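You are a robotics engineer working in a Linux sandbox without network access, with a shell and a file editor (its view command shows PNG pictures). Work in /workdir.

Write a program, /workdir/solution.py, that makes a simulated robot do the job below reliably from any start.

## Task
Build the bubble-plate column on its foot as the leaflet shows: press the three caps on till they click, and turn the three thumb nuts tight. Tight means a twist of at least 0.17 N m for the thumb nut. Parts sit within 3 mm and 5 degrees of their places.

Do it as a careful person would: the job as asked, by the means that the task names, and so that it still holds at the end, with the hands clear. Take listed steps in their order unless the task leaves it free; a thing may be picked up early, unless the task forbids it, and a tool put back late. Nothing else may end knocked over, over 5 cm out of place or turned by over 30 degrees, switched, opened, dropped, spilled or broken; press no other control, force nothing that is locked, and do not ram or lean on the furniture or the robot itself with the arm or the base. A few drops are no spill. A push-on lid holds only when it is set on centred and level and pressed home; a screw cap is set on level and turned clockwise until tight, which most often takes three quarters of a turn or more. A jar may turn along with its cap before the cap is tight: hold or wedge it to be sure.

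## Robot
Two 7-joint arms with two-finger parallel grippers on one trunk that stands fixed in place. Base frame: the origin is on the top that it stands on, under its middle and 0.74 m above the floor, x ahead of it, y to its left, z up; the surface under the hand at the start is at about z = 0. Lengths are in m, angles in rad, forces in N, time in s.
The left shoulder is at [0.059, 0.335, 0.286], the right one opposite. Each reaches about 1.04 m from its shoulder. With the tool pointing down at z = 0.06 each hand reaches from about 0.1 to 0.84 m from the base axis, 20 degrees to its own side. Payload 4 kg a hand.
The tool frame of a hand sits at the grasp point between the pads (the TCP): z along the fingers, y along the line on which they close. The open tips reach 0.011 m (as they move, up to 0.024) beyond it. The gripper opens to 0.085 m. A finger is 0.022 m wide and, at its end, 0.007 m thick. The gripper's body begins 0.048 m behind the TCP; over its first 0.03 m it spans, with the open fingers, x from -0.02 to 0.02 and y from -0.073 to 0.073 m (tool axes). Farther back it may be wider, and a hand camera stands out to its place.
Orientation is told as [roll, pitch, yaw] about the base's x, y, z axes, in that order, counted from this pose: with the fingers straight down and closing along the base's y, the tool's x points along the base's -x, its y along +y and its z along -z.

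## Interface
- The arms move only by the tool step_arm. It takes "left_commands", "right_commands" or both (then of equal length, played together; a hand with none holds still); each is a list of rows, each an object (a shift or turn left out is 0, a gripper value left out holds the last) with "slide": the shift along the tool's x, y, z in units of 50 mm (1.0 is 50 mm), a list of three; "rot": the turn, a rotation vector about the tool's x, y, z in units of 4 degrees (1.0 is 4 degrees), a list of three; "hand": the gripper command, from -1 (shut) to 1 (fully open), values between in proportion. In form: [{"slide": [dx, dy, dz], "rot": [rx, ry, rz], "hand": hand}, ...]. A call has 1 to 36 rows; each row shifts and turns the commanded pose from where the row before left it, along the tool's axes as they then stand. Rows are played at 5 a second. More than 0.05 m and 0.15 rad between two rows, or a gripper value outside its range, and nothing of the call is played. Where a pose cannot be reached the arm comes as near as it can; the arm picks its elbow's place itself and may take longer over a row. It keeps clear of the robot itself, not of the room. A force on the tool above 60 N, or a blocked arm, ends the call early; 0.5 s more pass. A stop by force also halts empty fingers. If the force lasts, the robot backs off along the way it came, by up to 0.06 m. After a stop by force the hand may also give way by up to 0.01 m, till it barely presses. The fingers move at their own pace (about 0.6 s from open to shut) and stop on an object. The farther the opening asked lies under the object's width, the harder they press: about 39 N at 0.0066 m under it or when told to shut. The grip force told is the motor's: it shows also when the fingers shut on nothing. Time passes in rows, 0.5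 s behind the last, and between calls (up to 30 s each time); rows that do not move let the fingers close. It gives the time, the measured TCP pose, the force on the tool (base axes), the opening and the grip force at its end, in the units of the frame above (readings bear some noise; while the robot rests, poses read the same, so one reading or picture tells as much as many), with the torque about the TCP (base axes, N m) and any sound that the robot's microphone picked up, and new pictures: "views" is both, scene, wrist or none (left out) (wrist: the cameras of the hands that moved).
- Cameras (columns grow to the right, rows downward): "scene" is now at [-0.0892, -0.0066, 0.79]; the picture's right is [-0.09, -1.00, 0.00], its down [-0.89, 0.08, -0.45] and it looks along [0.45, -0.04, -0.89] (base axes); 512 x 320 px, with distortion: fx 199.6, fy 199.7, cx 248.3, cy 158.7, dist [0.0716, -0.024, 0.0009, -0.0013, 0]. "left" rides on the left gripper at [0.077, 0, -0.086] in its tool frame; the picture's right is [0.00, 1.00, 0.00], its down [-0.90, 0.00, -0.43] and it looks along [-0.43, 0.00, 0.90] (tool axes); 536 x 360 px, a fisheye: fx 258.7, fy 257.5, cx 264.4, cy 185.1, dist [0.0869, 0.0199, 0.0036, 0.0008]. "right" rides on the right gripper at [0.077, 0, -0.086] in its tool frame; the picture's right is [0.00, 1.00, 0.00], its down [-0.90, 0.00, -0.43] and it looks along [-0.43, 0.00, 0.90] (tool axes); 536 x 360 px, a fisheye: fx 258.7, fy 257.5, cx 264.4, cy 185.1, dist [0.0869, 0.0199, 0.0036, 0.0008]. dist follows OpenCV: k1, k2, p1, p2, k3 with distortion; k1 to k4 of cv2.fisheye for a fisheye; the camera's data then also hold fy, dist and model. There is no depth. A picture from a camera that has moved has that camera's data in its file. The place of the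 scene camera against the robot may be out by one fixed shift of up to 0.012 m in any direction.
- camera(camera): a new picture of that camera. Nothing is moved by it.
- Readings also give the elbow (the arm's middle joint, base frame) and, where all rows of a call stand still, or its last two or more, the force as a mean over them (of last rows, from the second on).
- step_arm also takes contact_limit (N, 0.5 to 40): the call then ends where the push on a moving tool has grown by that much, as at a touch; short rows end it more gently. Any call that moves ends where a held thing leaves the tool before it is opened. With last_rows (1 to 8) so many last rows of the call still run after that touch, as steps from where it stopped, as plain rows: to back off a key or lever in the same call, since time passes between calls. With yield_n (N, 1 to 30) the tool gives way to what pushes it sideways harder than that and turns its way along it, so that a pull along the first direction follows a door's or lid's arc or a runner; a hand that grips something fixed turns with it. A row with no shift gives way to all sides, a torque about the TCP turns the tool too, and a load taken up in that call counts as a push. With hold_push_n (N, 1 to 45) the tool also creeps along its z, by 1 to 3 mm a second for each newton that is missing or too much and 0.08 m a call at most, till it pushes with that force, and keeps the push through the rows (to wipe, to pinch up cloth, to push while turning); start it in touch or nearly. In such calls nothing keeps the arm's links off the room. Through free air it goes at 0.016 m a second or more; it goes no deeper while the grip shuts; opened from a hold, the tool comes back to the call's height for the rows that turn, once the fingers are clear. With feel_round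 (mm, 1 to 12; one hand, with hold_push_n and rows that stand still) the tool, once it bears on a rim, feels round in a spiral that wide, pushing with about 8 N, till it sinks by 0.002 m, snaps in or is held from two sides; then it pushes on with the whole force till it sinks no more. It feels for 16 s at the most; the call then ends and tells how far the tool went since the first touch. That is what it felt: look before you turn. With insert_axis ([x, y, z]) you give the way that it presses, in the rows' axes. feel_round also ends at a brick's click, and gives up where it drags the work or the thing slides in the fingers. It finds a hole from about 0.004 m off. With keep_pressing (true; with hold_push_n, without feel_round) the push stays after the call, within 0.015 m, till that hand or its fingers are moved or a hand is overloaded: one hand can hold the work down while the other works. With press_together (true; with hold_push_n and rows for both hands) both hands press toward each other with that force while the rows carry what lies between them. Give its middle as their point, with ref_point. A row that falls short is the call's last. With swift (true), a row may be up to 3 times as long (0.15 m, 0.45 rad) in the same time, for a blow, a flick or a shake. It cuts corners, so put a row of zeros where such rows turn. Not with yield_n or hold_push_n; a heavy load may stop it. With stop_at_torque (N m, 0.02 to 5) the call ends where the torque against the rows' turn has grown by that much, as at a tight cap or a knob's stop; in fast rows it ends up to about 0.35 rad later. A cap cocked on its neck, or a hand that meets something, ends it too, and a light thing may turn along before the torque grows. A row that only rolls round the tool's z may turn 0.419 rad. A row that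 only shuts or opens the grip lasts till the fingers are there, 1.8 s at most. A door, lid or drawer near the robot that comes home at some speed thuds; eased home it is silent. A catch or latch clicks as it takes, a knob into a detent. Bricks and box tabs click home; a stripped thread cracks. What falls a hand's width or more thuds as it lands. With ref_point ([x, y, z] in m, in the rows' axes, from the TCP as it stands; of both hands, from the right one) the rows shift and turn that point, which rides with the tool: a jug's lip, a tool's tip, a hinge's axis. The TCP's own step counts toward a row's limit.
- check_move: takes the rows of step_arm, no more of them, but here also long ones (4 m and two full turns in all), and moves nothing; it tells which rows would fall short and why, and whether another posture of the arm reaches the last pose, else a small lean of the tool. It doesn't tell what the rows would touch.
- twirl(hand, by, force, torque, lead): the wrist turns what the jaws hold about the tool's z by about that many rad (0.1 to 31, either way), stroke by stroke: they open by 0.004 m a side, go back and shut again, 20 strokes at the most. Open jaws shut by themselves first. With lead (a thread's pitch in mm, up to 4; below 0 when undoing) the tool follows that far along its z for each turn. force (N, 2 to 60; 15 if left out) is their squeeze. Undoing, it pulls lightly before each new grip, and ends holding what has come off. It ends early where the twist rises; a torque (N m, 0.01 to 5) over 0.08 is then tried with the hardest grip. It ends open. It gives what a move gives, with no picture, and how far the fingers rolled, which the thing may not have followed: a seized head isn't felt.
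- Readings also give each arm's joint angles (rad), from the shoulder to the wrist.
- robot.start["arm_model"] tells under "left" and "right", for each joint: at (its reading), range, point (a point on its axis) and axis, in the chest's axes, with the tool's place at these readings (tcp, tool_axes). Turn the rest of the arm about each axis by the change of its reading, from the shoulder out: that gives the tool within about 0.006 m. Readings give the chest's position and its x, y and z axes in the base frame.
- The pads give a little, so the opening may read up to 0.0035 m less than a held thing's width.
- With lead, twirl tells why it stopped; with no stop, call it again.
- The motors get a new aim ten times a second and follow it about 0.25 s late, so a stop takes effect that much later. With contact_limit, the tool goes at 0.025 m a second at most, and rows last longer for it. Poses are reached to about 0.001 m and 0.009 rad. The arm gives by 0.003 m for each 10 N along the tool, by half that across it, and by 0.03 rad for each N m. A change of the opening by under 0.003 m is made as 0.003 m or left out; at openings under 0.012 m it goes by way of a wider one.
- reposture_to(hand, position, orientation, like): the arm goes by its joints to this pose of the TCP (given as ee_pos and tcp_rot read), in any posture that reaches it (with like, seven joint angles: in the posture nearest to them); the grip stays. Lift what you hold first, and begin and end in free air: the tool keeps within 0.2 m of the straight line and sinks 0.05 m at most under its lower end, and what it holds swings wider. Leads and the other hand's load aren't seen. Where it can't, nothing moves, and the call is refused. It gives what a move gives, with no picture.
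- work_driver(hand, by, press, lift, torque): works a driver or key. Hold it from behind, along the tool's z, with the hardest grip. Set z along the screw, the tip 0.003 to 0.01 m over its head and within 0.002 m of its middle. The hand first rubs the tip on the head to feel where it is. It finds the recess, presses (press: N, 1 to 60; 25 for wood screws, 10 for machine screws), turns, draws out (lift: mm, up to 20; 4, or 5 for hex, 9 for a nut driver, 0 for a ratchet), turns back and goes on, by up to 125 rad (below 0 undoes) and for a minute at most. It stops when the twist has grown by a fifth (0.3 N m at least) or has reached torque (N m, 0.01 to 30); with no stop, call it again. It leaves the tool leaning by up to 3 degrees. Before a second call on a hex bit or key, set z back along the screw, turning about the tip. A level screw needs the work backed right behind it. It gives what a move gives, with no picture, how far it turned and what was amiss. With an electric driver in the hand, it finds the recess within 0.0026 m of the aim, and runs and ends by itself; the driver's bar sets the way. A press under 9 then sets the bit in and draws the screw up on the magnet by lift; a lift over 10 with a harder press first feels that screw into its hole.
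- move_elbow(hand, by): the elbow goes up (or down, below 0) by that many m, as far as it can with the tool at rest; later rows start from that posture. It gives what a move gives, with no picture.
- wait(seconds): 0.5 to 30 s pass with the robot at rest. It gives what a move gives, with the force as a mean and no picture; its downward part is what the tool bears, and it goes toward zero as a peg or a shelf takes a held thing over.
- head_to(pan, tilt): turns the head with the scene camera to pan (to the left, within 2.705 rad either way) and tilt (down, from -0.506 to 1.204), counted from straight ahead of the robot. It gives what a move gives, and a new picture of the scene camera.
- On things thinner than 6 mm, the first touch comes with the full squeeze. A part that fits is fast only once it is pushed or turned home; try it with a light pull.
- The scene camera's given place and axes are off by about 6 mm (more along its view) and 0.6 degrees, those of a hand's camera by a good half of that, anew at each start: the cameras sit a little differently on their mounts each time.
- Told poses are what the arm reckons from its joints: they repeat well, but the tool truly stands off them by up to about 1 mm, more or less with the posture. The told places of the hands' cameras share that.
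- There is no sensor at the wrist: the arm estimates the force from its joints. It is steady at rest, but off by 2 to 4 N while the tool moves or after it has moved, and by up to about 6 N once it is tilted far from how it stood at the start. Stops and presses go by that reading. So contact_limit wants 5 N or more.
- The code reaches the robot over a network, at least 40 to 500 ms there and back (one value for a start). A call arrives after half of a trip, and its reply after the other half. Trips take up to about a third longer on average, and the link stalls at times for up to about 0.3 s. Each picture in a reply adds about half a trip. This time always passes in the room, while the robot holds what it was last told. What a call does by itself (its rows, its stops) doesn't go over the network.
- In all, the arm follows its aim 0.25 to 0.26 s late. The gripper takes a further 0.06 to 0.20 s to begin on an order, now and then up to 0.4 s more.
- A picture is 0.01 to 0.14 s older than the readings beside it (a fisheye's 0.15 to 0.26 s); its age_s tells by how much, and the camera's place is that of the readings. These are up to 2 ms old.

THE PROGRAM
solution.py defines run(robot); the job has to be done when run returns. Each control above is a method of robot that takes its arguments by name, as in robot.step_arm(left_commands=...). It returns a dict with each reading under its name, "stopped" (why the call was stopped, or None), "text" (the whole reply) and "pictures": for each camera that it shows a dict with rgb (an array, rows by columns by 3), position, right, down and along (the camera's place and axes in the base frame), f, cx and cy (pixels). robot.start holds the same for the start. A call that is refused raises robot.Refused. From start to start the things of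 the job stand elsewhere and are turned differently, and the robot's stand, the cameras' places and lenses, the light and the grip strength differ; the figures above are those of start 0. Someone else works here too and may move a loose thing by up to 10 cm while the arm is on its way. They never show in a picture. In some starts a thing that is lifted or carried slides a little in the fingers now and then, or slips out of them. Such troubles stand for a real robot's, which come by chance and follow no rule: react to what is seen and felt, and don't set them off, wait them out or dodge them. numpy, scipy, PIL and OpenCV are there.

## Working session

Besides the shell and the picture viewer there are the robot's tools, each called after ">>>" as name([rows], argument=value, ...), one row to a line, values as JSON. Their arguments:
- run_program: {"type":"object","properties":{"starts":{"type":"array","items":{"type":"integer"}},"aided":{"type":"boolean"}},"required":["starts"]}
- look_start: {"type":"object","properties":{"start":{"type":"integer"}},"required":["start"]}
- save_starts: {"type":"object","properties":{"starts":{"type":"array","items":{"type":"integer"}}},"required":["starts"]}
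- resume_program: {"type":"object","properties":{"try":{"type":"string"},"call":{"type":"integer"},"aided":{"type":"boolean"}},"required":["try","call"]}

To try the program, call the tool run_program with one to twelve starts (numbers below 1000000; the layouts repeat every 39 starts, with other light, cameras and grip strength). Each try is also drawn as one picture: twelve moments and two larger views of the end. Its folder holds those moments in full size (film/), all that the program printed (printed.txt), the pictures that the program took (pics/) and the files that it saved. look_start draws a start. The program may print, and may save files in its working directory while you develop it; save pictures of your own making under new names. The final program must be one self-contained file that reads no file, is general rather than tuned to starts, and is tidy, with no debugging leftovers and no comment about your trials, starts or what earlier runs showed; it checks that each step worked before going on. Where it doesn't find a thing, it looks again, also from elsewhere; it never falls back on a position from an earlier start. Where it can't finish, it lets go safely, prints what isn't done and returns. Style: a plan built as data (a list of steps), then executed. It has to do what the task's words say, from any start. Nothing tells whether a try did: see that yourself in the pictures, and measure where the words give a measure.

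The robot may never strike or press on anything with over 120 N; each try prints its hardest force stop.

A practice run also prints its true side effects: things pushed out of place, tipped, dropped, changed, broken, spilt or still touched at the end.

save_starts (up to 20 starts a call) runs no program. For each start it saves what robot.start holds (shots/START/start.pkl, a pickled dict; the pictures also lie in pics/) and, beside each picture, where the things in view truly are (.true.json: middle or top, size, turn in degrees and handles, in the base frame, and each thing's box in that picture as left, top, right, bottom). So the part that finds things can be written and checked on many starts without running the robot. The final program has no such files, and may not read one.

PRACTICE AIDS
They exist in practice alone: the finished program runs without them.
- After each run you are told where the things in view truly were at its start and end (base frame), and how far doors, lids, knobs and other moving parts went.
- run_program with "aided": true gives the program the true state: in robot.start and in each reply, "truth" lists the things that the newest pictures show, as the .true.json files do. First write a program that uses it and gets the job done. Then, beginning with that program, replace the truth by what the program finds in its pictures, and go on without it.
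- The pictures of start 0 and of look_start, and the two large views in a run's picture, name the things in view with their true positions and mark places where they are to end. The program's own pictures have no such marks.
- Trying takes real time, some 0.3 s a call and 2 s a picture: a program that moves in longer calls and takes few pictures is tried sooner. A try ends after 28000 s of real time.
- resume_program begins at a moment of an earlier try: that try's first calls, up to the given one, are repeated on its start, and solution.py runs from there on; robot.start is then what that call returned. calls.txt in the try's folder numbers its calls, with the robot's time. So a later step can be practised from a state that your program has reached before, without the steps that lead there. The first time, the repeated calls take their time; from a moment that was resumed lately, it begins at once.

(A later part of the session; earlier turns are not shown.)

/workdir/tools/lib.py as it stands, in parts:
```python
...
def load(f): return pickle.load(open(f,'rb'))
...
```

```bash
cd /workdir; cat runs/026_start36/log.txt | cut -c1-200; python3 - <<'E'
import pickle
d=pickle.load(open('/workdir/shots/36/start.pkl','rb')); print({k:d[k] for k in d if k.startswith('right') and ('pos' in k or 'joint' in k or 'rot' in k)})
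print(pickle.load(open('/workdir/runs/026_start36/table.pkl','rb')))
E
for s in 0 7 11 14 21; do echo == $s; grep -E '^calib|found|  foot' runs/026_start$s/log.txt | sed 's/ tilt/ t/; s/  found//' | cut -c1-150 | awk '/^calib/{print; next}{printf "%s;", $0}'; echo; done
```

```text
      [9] step_arm l=36 p [239.8 602.9 369.9] yaw -143.3 tilt 0.2 F [-1.5, 0.3, -1.8] w 0.0853 q [-0.5  0.   0.5  1.6 -0.   1.5  0.4]  
      [11] step_arm l=6 p [159.4 602.4 379.1] yaw -110.2 tilt 0.1 F [-0.5, -0.1, -3.2] w 0.0853 q [-0.6 -0.1  0.5  1.7  0.   1.5 -0. ]  
{'right_ee_pos': [0.5019, -0.3704, 0.3051], 'right_tcp_rot': [0.0, 0.0, 0.0], 'right_joint angles': [0.639, 0.497, 1.171, 1.489, -0.457, 1.457, -2.602]}
(array([[ 1.        ,  0.        ,  0.        ,  0.70999986],
       [ 0.        ,  1.        ,  0.        , -0.03500009],
       [ 0.        ,  0.        ,  1.        ,  0.        ],
       [ 0.        ,  0.        ,  0.        ,  1.        ]]), 0.8299998641014099, 1.2699997425079346)
== 0
    foot [339.  98.] 1.31 [339. 100.] 1.25 [345.  98.] 1.13 [437. 288.] 0.90 [443. 280.] 0.78;calibrated right 6 3 [340.   99.7  -1.2] yaw 0.0 t 0.1 0.72 [ 1.3 -3.3  2.4  3.5 -4.2  2.9  2.2 -0.7 -1.6]
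calibrated left 6 4 [340.2 100.2  -1.3] yaw 0.1 t 0.1 0.7 [ 3.9  0.6  3.8  7.3 -0.8 -0.   0.5 -0.1 -1.6]
 plate [438.9 277.1  15.4] yaw 35.6 t 15.7 0.71; flange [ 385.6 -153.6   -0.4] yaw 47.4 t 0.5 0.66; gasket [ 3.235e+02 -3.591e+02 -3.000e-01] yaw -0.0 t 0.1 0.85; glass [ 160.2 -124.1   -0.4] yaw -0.0 t 0.6 0.58; nut [483.2 127.5  -0.7] yaw -0.0 t 0.0 0.79; nut [ 3.189e+02 -1.370e+01 -3.000e-01] yaw 0.0 t 0.0 0.74; nut [ 4.818e+02 -2.795e+02 -2.000e-01] yaw 0.0 t 0.0 0.73; cap [235.4 222.5   0. ] yaw -0.0 t 0.0 0.66; cap [2.870e+02 2.479e+02 1.000e-01] yaw 0.0 t 0.1 0.64; cap [182.  136.8  -0. ] yaw -0.0 t 0.1 0.59; pipe [365.   99.7   8.2] yaw 0.0 t 0.3 0.51;
== 7
    foot [342.  98.] 1.38 [340. 100.] 1.35 [338. 100.] 1.35 [454. 232.] 0.55 [458. 238.] 0.50;calibrated right 6 2 [ 3.392e+02  1.010e+02 -2.000e-01] yaw 0.2 t 0.0 0.64 [ -2.   -2.2  -4.3   0.3 -10.   -3.1   0.4  -2.2  -0.7]
calibrated left 6 4 [ 3.401e+02  1.001e+02 -1.000e-01] yaw 0.0 t 0.1 0.74 [ 2.   1.5  1.4  3.1 -5.9  0.1 -0.  -0.9 -0.2]
 plate [451.7 221.4  11.5] yaw 51.1 t 11.1 0.7; flange [308.9 -82.2  -0.4] yaw 22.7 t 0.6 0.67; gasket [ 187.5 -245.7    0.4] yaw 0.0 t 0.1 0.83; glass [146.3 103.1  -0.7] yaw 0.0 t 0.5 0.51; nut [ 321.4 -358.1    0. ] yaw -0.0 t 0.0 0.8; nut [ 1.735e+02 -6.970e+01 -1.000e-01] yaw -0.0 t 0.0 0.79; nut [ 5.085e+02 -2.352e+02 -1.000e-01] yaw -0.0 t 0.0 0.78; cap [1.512e+02 4.528e+02 2.000e-01] yaw -0.0 t 0.1 0.7; cap [2.171e+02 4.232e+02 4.000e-01] yaw 0.0 t 0.1 0.69; cap [2.052e+02 2.009e+02 1.000e-01] yaw -0.0 t 0.1 0.6; pipe [349.2 102.9   8.1] yaw 0.0 t 0.2 0.51;
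== 11
    foot [335. 100.] 1.38 [335. 100.] 1.35 [339. 102.] 1.19 [463. 254.] 0.61 [459. 250.] 0.49;calibrated right 6 3 [339.9 100.3  -0.4] yaw -0.0 t 0.1 0.73 [ 3.2 -1.1  1.5 10.1  0.5  5.  -0.4 -0.6 -2.5]
calibrated left 6 4 [340.1  99.8  -1.8] yaw 0.0 t 0.1 0.76 [-3.6 -4.6  7.4  6.6 -5.9  3.2  0.1 -2.2 -1.9]
 plate [454.  253.6  13.6] yaw 95.0 t 13.5 0.77; flange [ 407.4 -123.7   -1.9] yaw 32.0 t 0.6 0.72; gasket [174.2  91.3  -1.4] yaw -0.0 t 0.1 0.87; glass [191.7 -79.4  -1.3] yaw 0.0 t 0.2 0.63; nut [ 307.3 -324.5   -0.7] yaw 0.0 t 0.0 0.78; nut [ 456.1 -231.4   -1. ] yaw 0.0 t 0.0 0.77; nut [359.9 -18.3  -0.9] yaw 0.0 t 0.0 0.76; cap [204.4 328.3  -0.5] yaw 0.0 t 0.0 0.68; cap [ 3.446e+02  2.741e+02 -3.000e-01] yaw -0.0 t 0.1 0.63; cap [ 3.001e+02  2.537e+02 -3.000e-01] yaw 0.0 t 0.0 0.59; pipe [278.9 200.5   7.9] yaw 92.8 t 92.0 0.71;
== 14
    foot [339.  -0.] 1.30 [339.   2.] 1.27 [345.   2.] 1.26 [403. 188.] 0.59 [ 455. -174.] 0.52;calibrated left 6 4 [340.7  -0.4   0.4] yaw 0.1 t 0.1 0.72 [ 0.1  0.3  1.6  4.2  9.9  5.2 -0.9  0.2  0.8]
calibrated right 6 3 [ 3.4e+02 -2.0e-01  5.0e-01] yaw 0.2 t 0.1 0.72 [-0.5 -1.1 -2.1  7.4 -0.8  3.7 -0.4 -1.2 -3.5]
 plate [394.  191.   16.8] yaw 63.9 t 15.1 0.77; flange [ 445.2 -171.6    0.7] yaw 110.4 t 0.7 0.72; gasket [ 136.4 -138.     0.8] yaw -0.0 t 0.1 0.85; glass [ 4.684e+02  1.980e+01 -4.000e-01] yaw -0.0 t 0.2 0.59; nut [216.7 -27.2   0. ] yaw -0.0 t 0.0 0.84; nut [ 451.8 -275.1    0.6] yaw -0.0 t 0.0 0.82; nut [ 359.7 -310.8    0.5] yaw -0.0 t 0.0 0.8; cap [3.156e+02 3.139e+02 1.000e-01] yaw -0.0 t 0.1 0.63; cap [199.  104.6   0.3] yaw -0.0 t 0.1 0.6; cap [202.7  32.2   0.6] yaw -0.0 t 0.0 0.58; pipe [ 3.857e+02  4.130e+02 -4.000e-01] yaw -0.0 t 0.2 0.54;
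== 21
    foot [236. -45.] 1.25 [236. -45.] 1.24 [236. -47.] 1.21 [304.  63.] 0.65 [308.  69.] 0.63;calibrated left 6 4 [240.  -49.8   0.3] yaw 0.0 t 0.1 0.71 [-0.9 -0.3 -1.9  3.8 -6.7 -7.9 -2.4 -1.2  0.5]
calibrated right 6 4 [239.5 -50.    2.3] yaw -0.1 t 0.0 0.64 [-0.8  2.  -2.4  3.3  4.   9.6  1.  -1.6 -2.4]
 plate [303.8  54.7  15.9] yaw 57.8 t 13.0 0.68; flange [ 333.7 -190.7    2. ] yaw 22.6 t 0.9 0.7; gasket [ 302.2 -438.5    2. ] yaw -0.0 t 0.2 0.84; glass [ 195.7 -262.1    1.4] yaw -0.0 t 0.4 0.58; nut [ 105.4 -112.4    0.4] yaw 0.0 t 0.1 0.78; nut [ 328.  -343.3    1.2] yaw 0.0 t 0.0 0.75; nut [ 432.1 -333.2    0.8] yaw -0.0 t 0.1 0.72; cap [109.  -29.5   0.4] yaw -0.0 t 0.0 0.62; cap [290.9 204.7   0.6] yaw 0.0 t 0.0 0.56; cap [336.5 -52.8   0.6] yaw 0.0 t 0.0 0.54; pipe [3.738e+02 2.424e+02 1.000e-01] yaw -0.0 t 0.2 0.5;
```

```bash
cd /workdir; grep -n -i -B2 -A4 "snap" runs/013_start25/printed.txt | cut -c1-260 | head -40; sed -n '/^def run/,$p' runs/013_start25/solution.py | head -50; grep -h -i "feel\|felt" runs/01*/printed.txt | cut -c1-400 | head -5; grep -h -i "rolled" runs/022*/printed.txt | cut -c1-330 | head -6
```

```text
21-    T bubble cap [0.32, 0.0, 0.062] -158.0 0 [0.051, 0.073]
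22-press t 187.0 p [350.7 -21.6  82.6] rot [  0.2   0.5 -87.9] F [-2.7, -3.0, 21.7] M [0.16, 0.21, -0.07] w 0.0196 g 41.8 stop None
23:     {'heard': 'snap'}
24-    T bubble plate [0.34, 0.0, 0.057] -90.0 0 [0.048, 0.067]
25-    T overflow pipe [0.34, 0.0, 0.057] -176.0 0 [0.033, 0.081]
26-    T bubble cap [0.35, -0.018, 0.062] -41.0 0 [0.051, 0.073]
27-    T bubble cap [0.32, 0.0, 0.062] -158.0 0 [0.051, 0.073]
def run(robot):
    R=A(robot,'right')
    cap(R,np.array([0.175,0.098]),250,300,'a',off=0.0015)
    cap(R,np.array([0.27,0.334]),250,60,'b',-1,off=0.003)
     {'fingers rolled': 0.017, 'strokes': 2}
     {'fingers rolled': 0.035, 'strokes': 2}
     {'fingers rolled': 0.017, 'strokes': 2}
     {'fingers rolled': 0.785, 'strokes': 2}
     {'fingers rolled': 0.035, 'strokes': 2}
     {'fingers rolled': 0.035, 'strokes': 2}
```

```bash
cd /workdir && ls -la . src tools && wc -l src/*.py && cat src/a_head.py src/b_hand.py
```

```text
.:
total 96
drwxr-xr-x  9 agent agent  4096 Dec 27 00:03 .
drwxr-xr-x 22 root  root   4096 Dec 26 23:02 ..
drwxr-xr-x  2 agent agent  4096 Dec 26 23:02 pics
drwxr-xr-x 35 agent agent  4096 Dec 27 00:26 runs
drwxr-xr-x 41 agent agent  4096 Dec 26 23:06 shots
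-rw-r--r--  1 agent agent 58905 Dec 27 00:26 solution.py
drwxr-xr-x  2 agent agent  4096 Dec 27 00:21 src
drwxr-xr-x  3 agent agent  4096 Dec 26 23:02 start0
drwxr-xr-x  2 agent agent  4096 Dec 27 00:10 tools
drwxr-xr-x  2 agent agent  4096 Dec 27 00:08 v

src:
total 80
drwxr-xr-x 2 agent agent  4096 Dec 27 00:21 .
drwxr-xr-x 9 agent agent  4096 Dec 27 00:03 ..
-rw-r--r-- 1 agent agent  2357 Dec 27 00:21 a_head.py
-rw-r--r-- 1 agent agent 10391 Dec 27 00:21 b_hand.py
-rw-r--r-- 1 agent agent  5680 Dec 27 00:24 c_view.py
-rw-r--r-- 1 agent agent 11906 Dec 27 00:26 d_shapes.py
-rw-r--r-- 1 agent agent 12197 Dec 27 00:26 e_find.py
-rw-r--r-- 1 agent agent  5034 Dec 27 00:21 f_room.py
-rw-r--r-- 1 agent agent  9382 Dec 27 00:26 g_world.py
-rw-r--r-- 1 agent agent  1655 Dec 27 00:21 z_debug.py

tools:
total 68
drwxr-xr-x 2 agent agent 4096 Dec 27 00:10 .
drwxr-xr-x 9 agent agent 4096 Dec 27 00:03 ..
-rw-r--r-- 1 agent agent 2105 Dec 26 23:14 base.py
-rw-r--r-- 1 agent agent  520 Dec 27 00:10 build.py
-rw-r--r-- 1 agent agent  341 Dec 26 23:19 fix25.pkl
-rw-r--r-- 1 agent agent 2650 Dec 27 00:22 lib.py
-rw-r--r-- 1 agent agent  622 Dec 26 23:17 m2.py
-rw-r--r-- 1 agent agent  903 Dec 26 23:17 m3.py
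-rw-r--r-- 1 agent agent 3502 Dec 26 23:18 m4.py
-rw-r--r-- 1 agent agent 1346 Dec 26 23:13 m_foot.py
-rw-r--r-- 1 agent agent 5169 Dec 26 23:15 mfit.py
-rw-r--r-- 1 agent agent  533 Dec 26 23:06 mont.py
-rw-r--r-- 1 agent agent  431 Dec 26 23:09 show.py
-rw-r--r-- 1 agent agent  633 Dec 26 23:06 tab.py
-rw-r--r-- 1 agent agent 4450 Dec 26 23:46 xb.py
   94 src/a_head.py
  235 src/b_hand.py
  130 src/c_view.py
  225 src/d_shapes.py
  232 src/e_find.py
   90 src/f_room.py
  180 src/g_world.py
   28 src/z_debug.py
 1214 total
"""Builds the bubble-plate column on its foot: plate, pipe, three caps, glass, gasket, flange and three thumb nuts.

Lengths are in metres, angles in radians, poses are 4 x 4 matrices in the base frame.
"""
import itertools
from dataclasses import dataclass, field
from functools import cached_property, lru_cache

import cv2
import numpy as np
from scipy import ndimage
from scipy.spatial import cKDTree
from scipy.spatial.distance import cdist
from scipy.spatial.transform import Rotation

MM = 0.001
DEG = np.pi / 180
TURN = 2 * np.pi
UP = np.array([0.0, 0.0, 1.0])


class Trouble(Exception):
    """A step did not work."""


# ---------------------------------------------------------------- geometry

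def pose(position=(0, 0, 0), rotation=None):
    T = np.eye(4)
    T[:3, 3] = position
    if rotation is not None:
        T[:3, :3] = rotation
    return T


def rot(vector):
    return cv2.Rodrigues(np.asarray(vector, float))[0]


def rotvec(R):
    return Rotation.from_matrix(R[:3, :3]).as_rotvec()


def spin(angle):
    return pose(rotation=rot([0, 0, angle]))


def inverse(T):
    return pose(-T[:3, :3].T @ T[:3, 3], T[:3, :3].T)


def apply(T, points):
    return points @ T[:3, :3].T + T[:3, 3]


def shifted(T, shift):
    return pose(T[:3, 3] + shift, T[:3, :3])


def unit(vector):
    return vector / (np.linalg.norm(vector, axis=-1, keepdims=True) + 1e-12)


def polar(radius, angle, z=0.0):
    return np.array([radius * np.cos(angle), radius * np.sin(angle), z])


def wrap(angle, period=TURN):
    return (angle + period / 2) % period - period / 2


def lean_to(axis):
    """The rotation vector that takes the vertical to this axis by the shortest way."""
    hinge = np.cross(UP, axis)
    if np.linalg.norm(hinge) < 1e-9:
        return np.array([0.0 if axis[2] > 0 else np.pi, 0.0, 0.0])
    return unit(hinge) * np.arctan2(np.linalg.norm(hinge), axis[2])


def tilt_of(T):
    return float(np.arccos(np.clip(T[2, 2], -1, 1)))


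def yaw_of(T):
    """The turn of a pose about its own axis, once that axis is stood upright."""
    R = rot(-lean_to(T[:3, 2])) @ T[:3, :3]
    return float(np.arctan2(R[1, 0], R[0, 0]))


def apart(a, b):
    """The distance between two poses or points, seen from above."""
    a, b = (p[:2, 3] if np.ndim(p) == 2 else np.asarray(p)[:2] for p in (a, b))
    return float(np.linalg.norm(a - b))


# ---------------------------------------------------------------- the hand

DOWN = pose(rotation=np.diag([-1.0, 1.0, -1.0]))
CAMERA_MOUNT = pose([0.077, 0, -0.086], np.array([[0, 1, 0], [-0.9025, 0, -0.4307], [-0.4307, 0, 0.9025]]).T)
FULL_OPEN = 0.0851
WRIST = 0.3095
UPPER_ARM, FOREARM, LINK_RADIUS = 0.4208, 0.3143, 0.05
SHORTEST, LONGEST = 0.25, 0.718


def tip_reach(width):
    """How far the finger tips stand beyond the TCP at this opening."""
    return np.sqrt(0.0575 ** 2 - (width / 2 - 0.0057) ** 2) - 0.033


@lru_cache(maxsize=64)
def hand_boxes(width):
    """The hand at this opening as boxes (lowest corner, highest corner) in tool axes."""
    w, t = width / 2 / MM, tip_reach(width) / MM
    knee = np.interp(w, [0, 10, 42.5], [60, 64, 70]), np.interp(w, [0, 10, 42.5], [-62, -68, -88])
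    finger = [(11, w, w + 7, t - 38, t), (9, w, w + 13, t - 38, t - 6), (13.5, w - 1, w + 17, t - 50, t - 33)]
    for share in np.linspace(0, 1, 6):
        y, z = w + 26 + share * (knee[0] - 6 - w - 26), t - 45 + share * (knee[1] + 5 - t + 45)
        finger.append((13.5 + 4.5 * min(1, 2 * share), y - 10, y + 7, z - 7, z + 6))
        y, z = w + 6 + share * (7 - w), t - 43 + share * (-34 - t)
        finger.append((15 + 4.5 * min(1, 2 * share), y - 6, y + 6, z - 6, z + 6))
    boxes = [[(-x, y0, z0), (x, y1, z1)] for x, y0, y1, z0, z1 in finger]
    boxes += [[(-x, -y1, z0), (x, -y0, z1)] for x, y0, y1, z0, z1 in finger]
    boxes += [[(-15, -22, -65), (15, 22, -47)], [(-20, -knee[0], -100), (20, knee[0], -62)],
              [(-38, -38, -200), (38, 38, -98)], [(-57, -16, -118), (-30, 16, -79)],
              [(35, -46, -164), (81, 46, -139)], [(-46, -46, -360), (46, 46, -200)],
              [(35, -14, -125), (98, 14, -81)]]
    return np.array(boxes) * MM


@lru_cache(maxsize=64)
def hand_corners(width):
    boxes = hand_boxes(width)
    return np.vstack([boxes[:, pick, [0, 1, 2]] for pick in itertools.product((0, 1), repeat=3)])


def gaps(points, boxes):
    """The distance from each point to the nearest of the boxes."""
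    beyond = np.maximum(boxes[:, 0] - points[:, None], points[:, None] - boxes[:, 1])
    return np.sqrt((np.maximum(beyond, 0) ** 2).sum(2).min(1))


def behind_boxes(eye, rays, boxes):
    """Which of the rays from the eye meet a box before they end."""
    rays = np.where(np.abs(rays) < 1e-9, 1e-9, rays)
    hit = np.zeros(len(rays), bool)
    for low, high in boxes:
        a, b = (low - eye) / rays, (high - eye) / rays
        enter, leave = np.minimum(a, b).max(1), np.maximum(a, b).min(1)
        hit |= (enter < leave) & (enter > 0) & (enter < 1)
    return hit


def grown(boxes, margin):
    return boxes + np.array([[-margin], [margin]])


class Arm:
    """One arm, which keeps count of the pose that it was last told to take."""

    def __init__(self, robot, name, readings):
        self.robot, self.name, self.readings = robot, name, readings
        self.side = 1 if name == "left" else -1
        self.shoulder = np.array([0.06, 0.33 * self.side, 0.286])
        self.aim = self.pose
        self.camera_fix = np.zeros(9)
        self.heard = []
        self.parked = False
        self.foot = None
        self.load = None

    def reading(self, key):
        return self.readings[f"{self.name}_{key}"]

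    @property
    def pose(self):
        return pose(self.reading("ee_pos"), Rotation.from_euler("xyz", self.reading("tcp_rot")).as_matrix()) @ DOWN

    @property
    def width(self):
        return round(self.reading("grip_width"), 4)

    def call(self, control, **arguments):
        try:
            reply = getattr(self.robot, control)(**arguments)
        except self.robot.Refused as refusal:
            raise Trouble(f"{control} was refused: {refusal}") from None
        self.readings.update(reply)
        self.readings["stopped"] = reply.get("stopped")
        if reply.get("heard"):
            self.heard.append(str(reply["heard"]))
        trace(self, control, arguments, reply)  #D
        return reply

    def posture(self, T):
        """A tool pose as the wrist's distance and heading from the shoulder, the height, the roll and the lean."""
        out = T[:3, 3] - WRIST * T[:3, 2] - self.shoulder
        heading = np.arctan2(out[1], out[0])
        turned = spin(-heading) @ T @ DOWN
        return np.array([np.hypot(*out[:2]), heading, T[2, 3], yaw_of(turned) % TURN, *lean_to(turned[:3, 2])[:2]])

    def from_posture(self, posture):
        distance, heading, height, roll, *lean = posture
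        T = spin(heading) @ pose(rotation=rot([*lean, 0])) @ spin(roll) @ DOWN
        T[:2, 3] = (self.shoulder + polar(distance, heading) + WRIST * T[:3, 2])[:2]
        T[2, 3] = height
        return T

    def present_posture(self):
        posture = self.posture(self.aim)
        roll = np.pi - self.side * self.reading("joint angles")[6]
        posture[3] = roll + wrap(posture[3] - roll)
        return posture

    def joints(self, T):
        """Where the elbow and the wrist are at this tool pose, with the elbow up."""
        wrist = T[:3, 3] - WRIST * T[:3, 2]
        out = wrist - self.shoulder
        span = np.linalg.norm(out)
        bend = np.arccos(np.clip((span ** 2 + FOREARM ** 2 - UPPER_ARM ** 2) / (2 * span * FOREARM), -1, 1))
        return wrist - FOREARM * rot(unit(np.array([-out[1], out[0], 0])) * bend) @ out / span, wrist

    def links(self, elbow, wrist):
        return np.vstack([np.linspace(self.shoulder, elbow, 9)[3:], np.linspace(elbow, wrist, 7)[1:]])

    def strain(self, T):
        """How near the arm is to the ends of its joints at this pose: 1 or more is out of reach."""
        elbow, wrist = self.joints(T)
        out, forearm = wrist - self.shoulder, unit(wrist - elbow)
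        hinge = unit(np.cross(forearm, T[:3, 2]))
        twist = np.arccos(np.clip(hinge @ unit(np.array([-out[1], out[0], 0])), -1, 1))
        flex = np.arccos(np.clip(forearm @ T[:3, 2], -1, 1))
        roll = np.arccos(np.clip(-hinge @ T[:3, 1], -1, 1))
        return max((np.linalg.norm(out) - 0.485) / (LONGEST - 0.485), (0.485 - np.hypot(*out[:2])) / (0.485 - SHORTEST),
                   twist / (95 * DEG), abs(flex - 62 * DEG) / (54 * DEG), roll / (160 * DEG),
                   abs(np.arctan2(out[1], out[0])) / (135 * DEG))

    def raised(self, posture, height):
        """This posture with the tool at least that high, and drawn in if it has to be."""
        if height <= posture[2]:
            return posture
        posture = np.r_[posture[:2], height, posture[3:]]
        rise = height + WRIST * np.cos(np.hypot(*posture[4:])) - self.shoulder[2]
        posture[0] = np.clip(posture[0], SHORTEST + 0.01, np.sqrt((LONGEST - 0.015) ** 2 - rise ** 2))
        return posture

    def sweep(self, a, b):
        """Tool poses from one posture to another: this way never winds the wrist past its stop."""
        count = int(np.abs((b - a) * [1, max(a[0], b[0]), 1, 0.15, 0.3, 0.3]).max() / 0.012) + 1
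        return [self.from_posture(posture) for posture in np.linspace(a, b, count + 1)[1:]]

    def line(self, goal, count=40):
        turn, shift = rotvec(inverse(self.aim) @ goal), goal[:3, 3] - self.aim[:3, 3]
        return [pose(self.aim[:3, 3] + shift * share, self.aim[:3, :3] @ rot(turn * share))
                for share in np.linspace(0, 1, count + 1)[1:]]

    def rows(self, path, stride):
        """Rows that follow the path from the present aim, each at most one stride long."""
        rows, at = [], self.aim
        for T, following in zip(path, path[1:] + [None]):
            if following is not None:
                further = inverse(at) @ following
                if np.linalg.norm(further[:3, 3]) <= stride and np.linalg.norm(rotvec(further)) <= 0.14:
                    continue
            step = inverse(at) @ T
            shift, turn = step[:3, 3], rotvec(step)
            parts = int(max(np.linalg.norm(shift) / stride, np.linalg.norm(turn) / 0.14) * 0.999) + 1
            rows += [{"slide": (rot(-turn * i / parts) @ shift / parts / 0.05).tolist(),
                      "rot": (turn / parts / (4 * DEG)).tolist()} for i in range(parts)]
            at = T
        return rows

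    def play(self, rows, **options):
        """Plays the rows; tells why they were stopped, if they were."""
        for first in range(0, len(rows), 36):
            reply = self.call("step_arm", **{f"{self.name}_commands": rows[first:first + 36]}, **options)
            if reply["stopped"]:
                self.aim = self.pose
                return reply["stopped"]
        return None

    def follow(self, path, stride=0.04, width=None, **options):
        rows = self.rows(path, stride)
        if width is not None:
            rows[0]["hand"] = self.opening(width)
        self.aim = path[-1]
        return self.play(rows, **options)

    def go(self, goal, stride=0.02, width=None, **options):
        """Moves straight through free air and comes to rest at the goal."""
        stopped = self.follow(self.line(goal), stride, width, **options)
        if stopped:
            raise Trouble(f"the {self.name} arm was {stopped}")
        self.settle(goal)

    def settle(self, goal):
        for last in (False, False, True):
            self.rest()
            miss = inverse(goal) @ self.pose
            far, turned = np.linalg.norm(miss[:3, 3]), np.linalg.norm(rotvec(miss))
            if far < (4 if last else 1.8) * MM and turned < (2 if last else 0.9) * DEG:
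                return
            self.aim = self.pose
            if last or far > 0.04 or turned > 20 * DEG or self.follow(self.line(goal), 0.01):
                raise Trouble(f"the {self.name} arm does not get to its aim")

    def raise_elbow(self):
        elbow, wrist = self.joints(self.pose)
        if np.linalg.norm(self.reading("elbow") - elbow) > 0.07:
            try:
                self.call("move_elbow", hand=self.name, by=0.25)
            except Trouble:
                pass

    def rest(self):
        self.call("wait", seconds=0.5)

    @staticmethod
    def opening(width):
        return float(np.clip(2 * width / FULL_OPEN - 1, -1, 1))

    def grip(self, width):
        self.play([{"hand": self.opening(width)}])

    def picture(self):
        picture = self.robot.camera(camera=self.name)["pictures"][self.name]
        trace_view(self, picture)  #D
        return View(picture, self, self.pose, self.width)
```

```bash
cd /workdir && cat src/c_view.py src/d_shapes.py
```

```text
# ---------------------------------------------------------------- pictures

class View:
    """A picture with its camera. A hand's picture also knows the tool's pose and the fingers' opening."""

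    def __init__(self, picture, arm=None, tool=None, width=None):
        self.lens, self.arm, self.tool, self.width = picture, arm, tool, width
        self.rgb = picture["rgb"].astype(np.float32)
        self.size = np.array(self.rgb.shape[1::-1])

    def camera(self, fix=None):
        if self.arm is None:
            return pose(self.lens["position"], np.array([self.lens[axis] for axis in ("right", "down", "along")]).T)
        fix = self.arm.camera_fix if fix is None else fix
        return self.tool @ CAMERA_MOUNT @ pose(fix[:3], rot(fix[3:6]))

    @property
    def eye(self):
        return self.camera()[:3, 3]

    def project(self, points, fix=None):
        lens, k = self.lens, self.lens["dist"]
        local = apply(inverse(self.camera(fix)), points)
        across = np.hypot(local[..., 0], local[..., 1]) + 1e-12
        angle = np.arctan2(across, local[..., 2])
        if lens["model"] == "fisheye":
            radius = angle * np.polyval([k[3], k[2], k[1], k[0], 1], angle ** 2)
        else:
            slope = np.tan(np.minimum(angle, 1.05))
            radius = slope * np.polyval([k[1], k[0], 1], slope ** 2)
        focal, centre = np.array([lens["f"], lens["fy"]]), np.array([lens["cx"], lens["cy"]])
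        if self.arm is not None:
            fix = self.arm.camera_fix if fix is None else fix
            focal, centre = focal * (1 + fix[6]), centre + fix[7:9]
        return local[..., :2] * (radius / across)[..., None] * focal + centre

    def within(self, pixels):
        return ((pixels > 2) & (pixels < self.size - 3)).all(-1)

    def shows(self, points, pixels):
        """Which of the points are in the picture and not behind the hand."""
        seen = self.within(pixels)
        back = inverse(self.tool)
        eye = apply(back, self.eye)
        low = seen & (pixels[..., 1] > 175)
        fingers = grown(hand_boxes(round(self.width, 3))[:-5], 0.8 * MM)
        seen[low] = ~behind_boxes(eye, apply(back, points[low]) - eye, fingers)
        return seen

    @cached_property
    def tensor(self):
        smooth = cv2.GaussianBlur(self.rgb, (0, 0), 0.7)
        dx, dy = (cv2.Sobel(smooth, cv2.CV_32F, *order, scale=0.125) for order in ((1, 0), (0, 1)))
        return (dx * dx).sum(2), (dx * dy).sum(2), (dy * dy).sum(2)

    @cached_property
    def noise(self):
        """The steepness that the picture's grain alone makes."""
        xx, _, yy = self.tensor
        return 2.0 * np.sqrt(np.percentile(xx + yy, 40))

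    @cached_property
    def grain(self):
        """For each pixel, the direction across its edge at the double angle; short where there is no edge."""
        xx, xy, yy = self.tensor
        return np.dstack([xx - yy, 2 * xy]) / (cv2.dilate(xx + yy, np.ones((3, 3))) + self.noise ** 2)[..., None]

    @cached_property
    def tint(self):
        """For each pixel, how much warmer and how much greener than the blue mat it is. Shade hardly changes this."""
        logs = np.log(cv2.GaussianBlur(self.rgb, (0, 0), 0.8) + 6)
        warm = logs[..., 0] - logs[..., 2]
        tint = np.dstack([warm, logs[..., 1] - logs[..., 0] + 0.6 * warm])
        lit = tint[self.rgb.sum(2) > 120]
        mat = np.median(lit[lit[:, 0] <= np.percentile(lit[:, 0], 15)], axis=0)
        for _ in range(4):
            mat = np.median(lit[np.linalg.norm(lit - mat, axis=1) < 0.1], axis=0)
        return tint - mat


def sample(image, pixels, order=cv2.INTER_LINEAR):
    """The image's values at a grid of pixels."""
    return cv2.remap(image, pixels.astype(np.float32), None, order, borderMode=cv2.BORDER_REPLICATE)


def ground(low, high, pitch, z=0.0):
    """A level grid of points, indexed by row (y) and column (x)."""
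    x, y = np.meshgrid(*(np.arange(a, b, pitch) for a, b in zip(low[:2], high[:2])))
    return np.dstack([x, y, np.full_like(x, z)])


@dataclass
class Table:
    """The mat. Its frame lies in the middle of the edge along the wall, with x pointing into the wall."""
    frame: np.ndarray
    depth: float
    length: float

    def to_wall(self, points):
        return -apply(inverse(self.frame), points)[..., 0]

    def margin(self, points):
        """How far the points lie inside the mat's edges."""
        x, y, _ = np.moveaxis(apply(inverse(self.frame), points), -1, 0)
        return np.minimum(np.minimum(-x, x + self.depth), self.length / 2 - np.abs(y))


def find_table(view):
    """The mat is the large blue area; the wall is the wood beyond one of its long edges."""
    points = ground((-1.0, -1.3), (1.6, 1.3), 0.01)
    pixels = view.project(points)
    seen, warm = view.within(pixels), sample(view.tint, pixels)[..., 0]
    blue = ndimage.binary_opening(seen & (warm < 0.16) & (sample(view.rgb, pixels).sum(2) > 120), iterations=3)
    labels, count = ndimage.label(blue)
    areas = np.bincount(labels.ravel())[1:]
    if count == 0 or areas.max() < 2000:
        return None
    mat = np.isin(labels, 1 + np.flatnonzero(areas > 0.1 * areas.max()))
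    centre, (length, depth), angle = cv2.minAreaRect(points[mat][:, :2].astype(np.float32))
    if length < depth:
        length, depth, angle = depth, length, angle + 90

    def warmth(table):
        beyond = seen & (table.to_wall(points) < -0.03) & (table.margin(points) > -0.25)
        return np.median(warm[beyond]) if beyond.any() else 0.0

    return max((Table(pose([*centre, 0]) @ spin((angle + side) * DEG) @ pose([depth / 2, 0, 0]), depth, length)
                for side in (90, -90)), key=warmth)


# ---------------------------------------------------------------- the things

class Shape:
    """A thing's form in millimetres, standing on z = 0.

    tubes: (x, y, inner radius, outer radius, bottom, top);
    rims: (x, y, radius, height, 1 if it shows only from above, -1 if only from below, else 0);
    panels: (middle, half of one side, half of the other). It looks the same again after a turn by the period.
    """

    def __init__(self, name, colour, tubes=(), rims=(), panels=(), period=0.0, pitch=3 * MM):
        self.name, self.colour, self.period = name, colour, period
        self.tubes = np.reshape(tubes, (-1, 6)) * MM
        self.rims = np.reshape(rims, (-1, 5)) * MM
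        self.panels = np.reshape(panels, (-1, 3, 3)) * MM
        self.skin = self.surface(pitch)
        self.height = self.skin[:, 2].max()
        self.radius = np.hypot(*self.skin[:, :2].T).max()
        self.middle = np.array([0, 0, self.height / 2])

    def surface(self, pitch):
        def span(low, high):
            return np.linspace(low, high, int(np.ceil((high - low) / pitch)) + 1)

        points = []
        for x, y, inner, outer, bottom, top in self.tubes:
            rings = [(outer, z) for z in span(bottom, top)] + [(r, top) for r in span(inner, outer)[:-1]]
            points += [circle([x, y, z], r, pitch)[0] for r, z in rings]
        for middle, u, v in self.panels:
            a, b = np.meshgrid(*(span(-length, length) / length for length in np.linalg.norm([u, v], axis=1)))
            points.append(middle + a.reshape(-1, 1) * u + b.reshape(-1, 1) * v)
        return np.vstack(points)

    def edges(self, eye, pitch):
        """Points and directions of the lines that an eye at this place can expect to see."""
        curves = [circle([x, y, z], radius, pitch) for x, y, radius, z, face in self.rims if face * (eye[2] - z) >= 0]
        for x, y, _, outer, bottom, top in self.tubes:
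            distance = np.hypot(eye[0] - x, eye[1] - y)
            if top - bottom > 8 * MM and distance > 1.5 * outer:
                for side in (1, -1):
                    foot = polar(outer, np.arctan2(eye[1] - y, eye[0] - x) + side * np.arccos(outer / distance))
                    curves.append(segment(foot + [x, y, bottom], foot + [x, y, top], pitch))
        for middle, u, v in self.panels:
            if np.cross(u, v) @ (eye - middle) > 0:
                for a, b in ((u, v), (-u, v), (v, u), (-v, u)):
                    curves.append(segment(middle + a - b, middle + a + b, pitch))
        curves.append((np.zeros((0, 3)), np.zeros((0, 3))))
        return np.vstack([curve[0] for curve in curves]), np.vstack([curve[1] for curve in curves])

    def hides(self, points, eye):
        """Which of the points lie behind this form."""
        hidden = np.zeros(len(points), bool)
        rays, skin = eye - points + 1e-9, 0.2 * MM
        for x, y, inner, outer, bottom, top in self.tubes if self.colour != "clear" else ():
            a, b = (bottom + skin - points[:, 2]) / rays[:, 2], (top - skin - points[:, 2]) / rays[:, 2]
            enter, leave = np.maximum(np.minimum(a, b), 0), np.minimum(np.maximum(a, b), 1)
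            start, way = points[:, :2] - [x, y], rays[:, :2]
            nearest = np.minimum(np.maximum(-(start * way).sum(1) / (way * way).sum(1), enter), leave)
            radii = [np.hypot(*(start + share[:, None] * way).T) for share in (nearest, enter, leave)]
            hidden |= (enter < leave) & (radii[0] < outer - skin) & (np.maximum(*radii[1:]) > inner + skin)
        for middle, u, v in self.panels:
            normal = unit(np.cross(u, v))
            share = (middle - points) @ normal / (rays @ normal)
            met = points + share[:, None] * rays - middle
            hidden |= (share > 0.003) & (share < 1) & (np.abs(met @ u) < u @ u) & (np.abs(met @ v) < v @ v)
        return hidden


def circle(centre, radius, pitch):
    angles = np.linspace(0, TURN, max(10, int(TURN * radius / pitch)), endpoint=False)
    cos, sin, zero = np.cos(angles), np.sin(angles), 0 * angles
    return centre + radius * np.c_[cos, sin, zero], np.c_[-sin, cos, zero]


def segment(start, end, pitch):
    shares = np.linspace(0, 1, max(3, int(np.linalg.norm(end - start) / pitch)) + 2)[1:-1, None]
    return start + shares * (end - start), np.tile(unit(end - start), (len(shares), 1))


def thrice(radius, first, *rest):
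    return [(*polar(radius, first + i * TURN / 3)[:2], *rest) for i in range(3)]


def centred(*rows):
    return [(0, 0, *row) for row in rows]


ROD_CIRCLE, RISER_CIRCLE = 54.0, 20.5
RING_RIMS = centred((33.75, 48, 1), (62.6, 48, 1))
RING = Shape("ring", "steel", centred((33.75, 62.6, 41.5, 48)), RING_RIMS)
FOOT = Shape("foot", "steel",
             centred((33.75, 62.6, 41.5, 48), (33.75, 38, 8, 41.5)) + thrice(ROD_CIRCLE, 0, 0, 2.9, 48, 135),
             RING_RIMS, [[(0, 0, 8), (69.5, 0, 0), (0, 69.5, 0)]], TURN)
PLATE = Shape("plate", "copper",
              centred((6.7, 63, 0, 2.5), (31.8, 33.3, 2.5, 7.5)) + thrice(RISER_CIRCLE, 60 * DEG, 3.5, 4.3, 2.5, 18.5),
              centred((63, 2.5, 1), (6.7, 2.5, 1), (31.8, 7.5, 1), (63, 0, -1), (6.7, 0, -1))
              + thrice(ROD_CIRCLE, 0, 3.7, 2.5, 1) + thrice(ROD_CIRCLE, 0, 3.7, 0, -1)
              + thrice(RISER_CIRCLE, 60 * DEG, 3.5, 18.5, 1), period=TURN / 3)
PIPE = Shape("pipe", "copper", centred((5.3, 6.2, 0, 48), (6.2, 8.5, 18, 21)),
             centred((5.3, 48, 1), (6.2, 48, 0), (8.5, 21, 1), (8.5, 18, -1), (6.2, 0, 0), (5.3, 0, -1)))
CAP = Shape("cap", "copper", centred((0, 10, 0, 16), (0, 9, 16, 20.3)), centred((9.3, 20.5, 0), (10, 0, 0), (9, 0, -1)))
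GLASS = Shape("glass", "clear", centred((34, 37.5, 0, 70)),
              centred((34, 70, 1), (37.5, 70, 0), (37.5, 0, 0), (34, 0, -1)))
GASKET = Shape("gasket", "red", centred((30.2, 40, 7, 10), (30.2, 33, 0, 7)),
               centred((40, 10, 1), (30.2, 10, 1), (30.2, 0, 0), (40, 7, -1), (33, 0, -1)))
FLANGE = Shape("flange", "brass", centred((16, 63, 0, 4), (16, 17.5, 4, 36)),
               centred((63, 4, 1), (16, 36, 1), (17.5, 36, 0), (63, 0, -1), (16, 0, -1))
               + thrice(ROD_CIRCLE, 0, 3.6, 4, 1) + thrice(ROD_CIRCLE, 0, 3.6, 0, -1), period=TURN / 3)
NUT = Shape("nut", "brass", centred((2.85, 12, 10, 16), (2.85, 6, 0, 10)),
            centred((12, 16, 1), (2.85, 16, 1), (12, 10, -1), (6, 0, 0), (2.85, 0, -1)))
PARTS = {PLATE: 1, FLANGE: 1, GASKET: 1, GLASS: 1, NUT: 3, CAP: 3, PIPE: 1}
LEAFLET = Shape("leaflet", "paper", panels=[[(0, 0, 132), (96, 0, 132), (0, 210, 0)]], period=TURN, pitch=8 * MM)
TRUNK = Shape("trunk", "steel", [(0, 0, 0, 50, 0, 85), (-5, 0, 19, 19, 85, 760), (60, 330, 0, 47, 0, 290),
                                 (60, -330, 0, 47, 0, 290)],
              panels=[[(-22, 0, z), (98, 0, 0), (0, 27, 0)] for z in (85, 98, 111)], pitch=8 * MM)


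@dataclass(eq=False)
class Thing:
    shape: Shape
    pose: np.ndarray
    support: float = 0.0

    @property
    def middle(self):
        return apply(self.pose, self.shape.middle)

    @property
    def skin(self):
        return apply(self.pose, self.shape.skin)

    def hides(self, points, eye):
        back = inverse(self.pose)
        return self.shape.hides(apply(back, points), apply(back, eye))


# ---------------------------------------------------------------- fitting forms to pictures

def outline(thing, view, others=(), spacing=2.0):
    """The thing's edges that the view shows: points in the thing's own axes, their pixels and their normals there."""
    eye = view.eye
    pitch = spacing * np.linalg.norm(eye - thing.middle) / view.lens["f"]
    local, tangents = thing.shape.edges(apply(inverse(thing.pose), eye), pitch)
    points = apply(thing.pose, local)
    pixels = view.project(points)
    seen = view.shows(points, pixels)
    for screen in (thing, *others):
        seen[seen] = ~screen.hides(points[seen], eye)
    along = unit(view.project(apply(thing.pose, local[seen] + 1e-5 * tangents[seen])) - pixels[seen])
    return local[seen], pixels[seen], along[:, ::-1] * [1, -1]


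def scan(thing, views, shifts, others=()):
    """How well the pictures' edges agree with the thing's, for each of these shifts of it."""
    total, count = np.zeros(len(shifts)), 0
    for view in views:
        local, _, normals = outline(thing, view, others, 3.0)
        if len(local) > 3:
            local, normals = local[::len(local) // 80 + 1], normals[::len(local) // 80 + 1]
            doubled = np.c_[normals[:, 0] ** 2 - normals[:, 1] ** 2, 2 * normals.prod(1)]
            total += (sample(view.grain, view.project(apply(thing.pose, local) + shifts[:, None])) * doubled).sum((1, 2))
            count += len(local)
    return total / max(count, 1)


def nearest_edges(view, pixels, normals, reach):
    """How far along its normal each pixel is from the best edge within reach, and whether there is one."""
    steps = np.arange(-reach - 2, reach + 2.1, 0.25)
    line = pixels[:, None] + normals[:, None] * steps[:, None]
    aside = (normals[:, ::-1] * [0.8, -0.8])[:, None]
    profile = sum(sample(view.rgb, line + side * aside, cv2.INTER_CUBIC) for side in (-1, 0, 1)) / 3
    slope = 4 * np.linalg.norm(ndimage.gaussian_filter1d(profile, 2.4, axis=1, order=1), axis=2)
    before, at, after = slope[:, :-2], slope[:, 1:-1], slope[:, 2:]
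    steps = steps[1:-1]
    merit = (at > before) & (at >= after) & (np.abs(steps) <= reach) & (at > view.noise)
    merit = merit * np.sqrt(at) * np.exp(-0.7 * (steps / reach) ** 2)
    best = np.arange(len(pixels)), merit.argmax(1)
    bend = np.minimum(before[best] - 2 * at[best] + after[best], -1e-6)
    return steps[best[1]] + np.clip(0.125 * (before[best] - after[best]) / bend, -0.2, 0.2), merit[best] > 0


def refine(thing, views, leeway, others=(), reaches=(4, 2.5, 1.5, 1.5), axes=None, arm=None):
    """Moves a thing till its edges lie on the pictures', within a leeway of three shifts and three turns.

    With an arm, that arm's camera is calibrated too. The result's support is the share of its edges that were found.
    """
    frame = pose(thing.middle, axes)
    leeway = np.r_[leeway, CAMERA_LEEWAY if arm else []]
    free = np.flatnonzero(leeway)
    state = np.r_[np.zeros(6), arm.camera_fix if arm else []]

    def placed(x):
        return frame @ pose(x[:3], rot(x[3:6])) @ inverse(frame) @ thing.pose

    def misses(x):
        return np.concatenate([((view.project(apply(placed(x), local), x[6:] if arm else None) - found) * normals).sum(1)
                               for view, local, found, normals in matches])

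    for reach in reaches:
        matches, expected = [], 0
        for view in views:
            local, pixels, normals = outline(Thing(thing.shape, placed(state)), view, others)
            if len(local):
                offsets, found = nearest_edges(view, pixels, normals, reach)
                matches.append((view, local[found], (pixels + normals * offsets[:, None])[found], normals[found]))
                expected += len(local)
        if sum(len(match[1]) for match in matches) < 8:
            return Thing(thing.shape, thing.pose)
        miss = misses(state)
        slopes = np.array([misses(state + 1e-6 * np.eye(len(state))[i]) - miss for i in free]).T / 1e-6
        step, prior = np.zeros(len(free)), leeway[free] ** -2.0
        for scale in reach * np.array([0.5, 0.4, 0.3, 0.25, 0.25, 0.25]):
            weights = EDGE_WEIGHT / (1 + ((miss + slopes @ step) / scale) ** 2)
            step = -np.linalg.solve(slopes.T @ (slopes * weights[:, None]) + np.diag(prior),
                                    slopes.T @ (weights * miss) + prior * state[free])
        state[free] += step
        if arm:
            arm.camera_fix = state[6:].copy()
    return Thing(thing.shape, placed(state), np.exp(-(misses(state) / 0.7) ** 2).sum() / expected)


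CAMERA_LEEWAY = [4 * MM] * 3 + [0.6 * DEG] * 3 + [0.01, 2.0, 2.0]
EDGE_WEIGHT = 1.0
```

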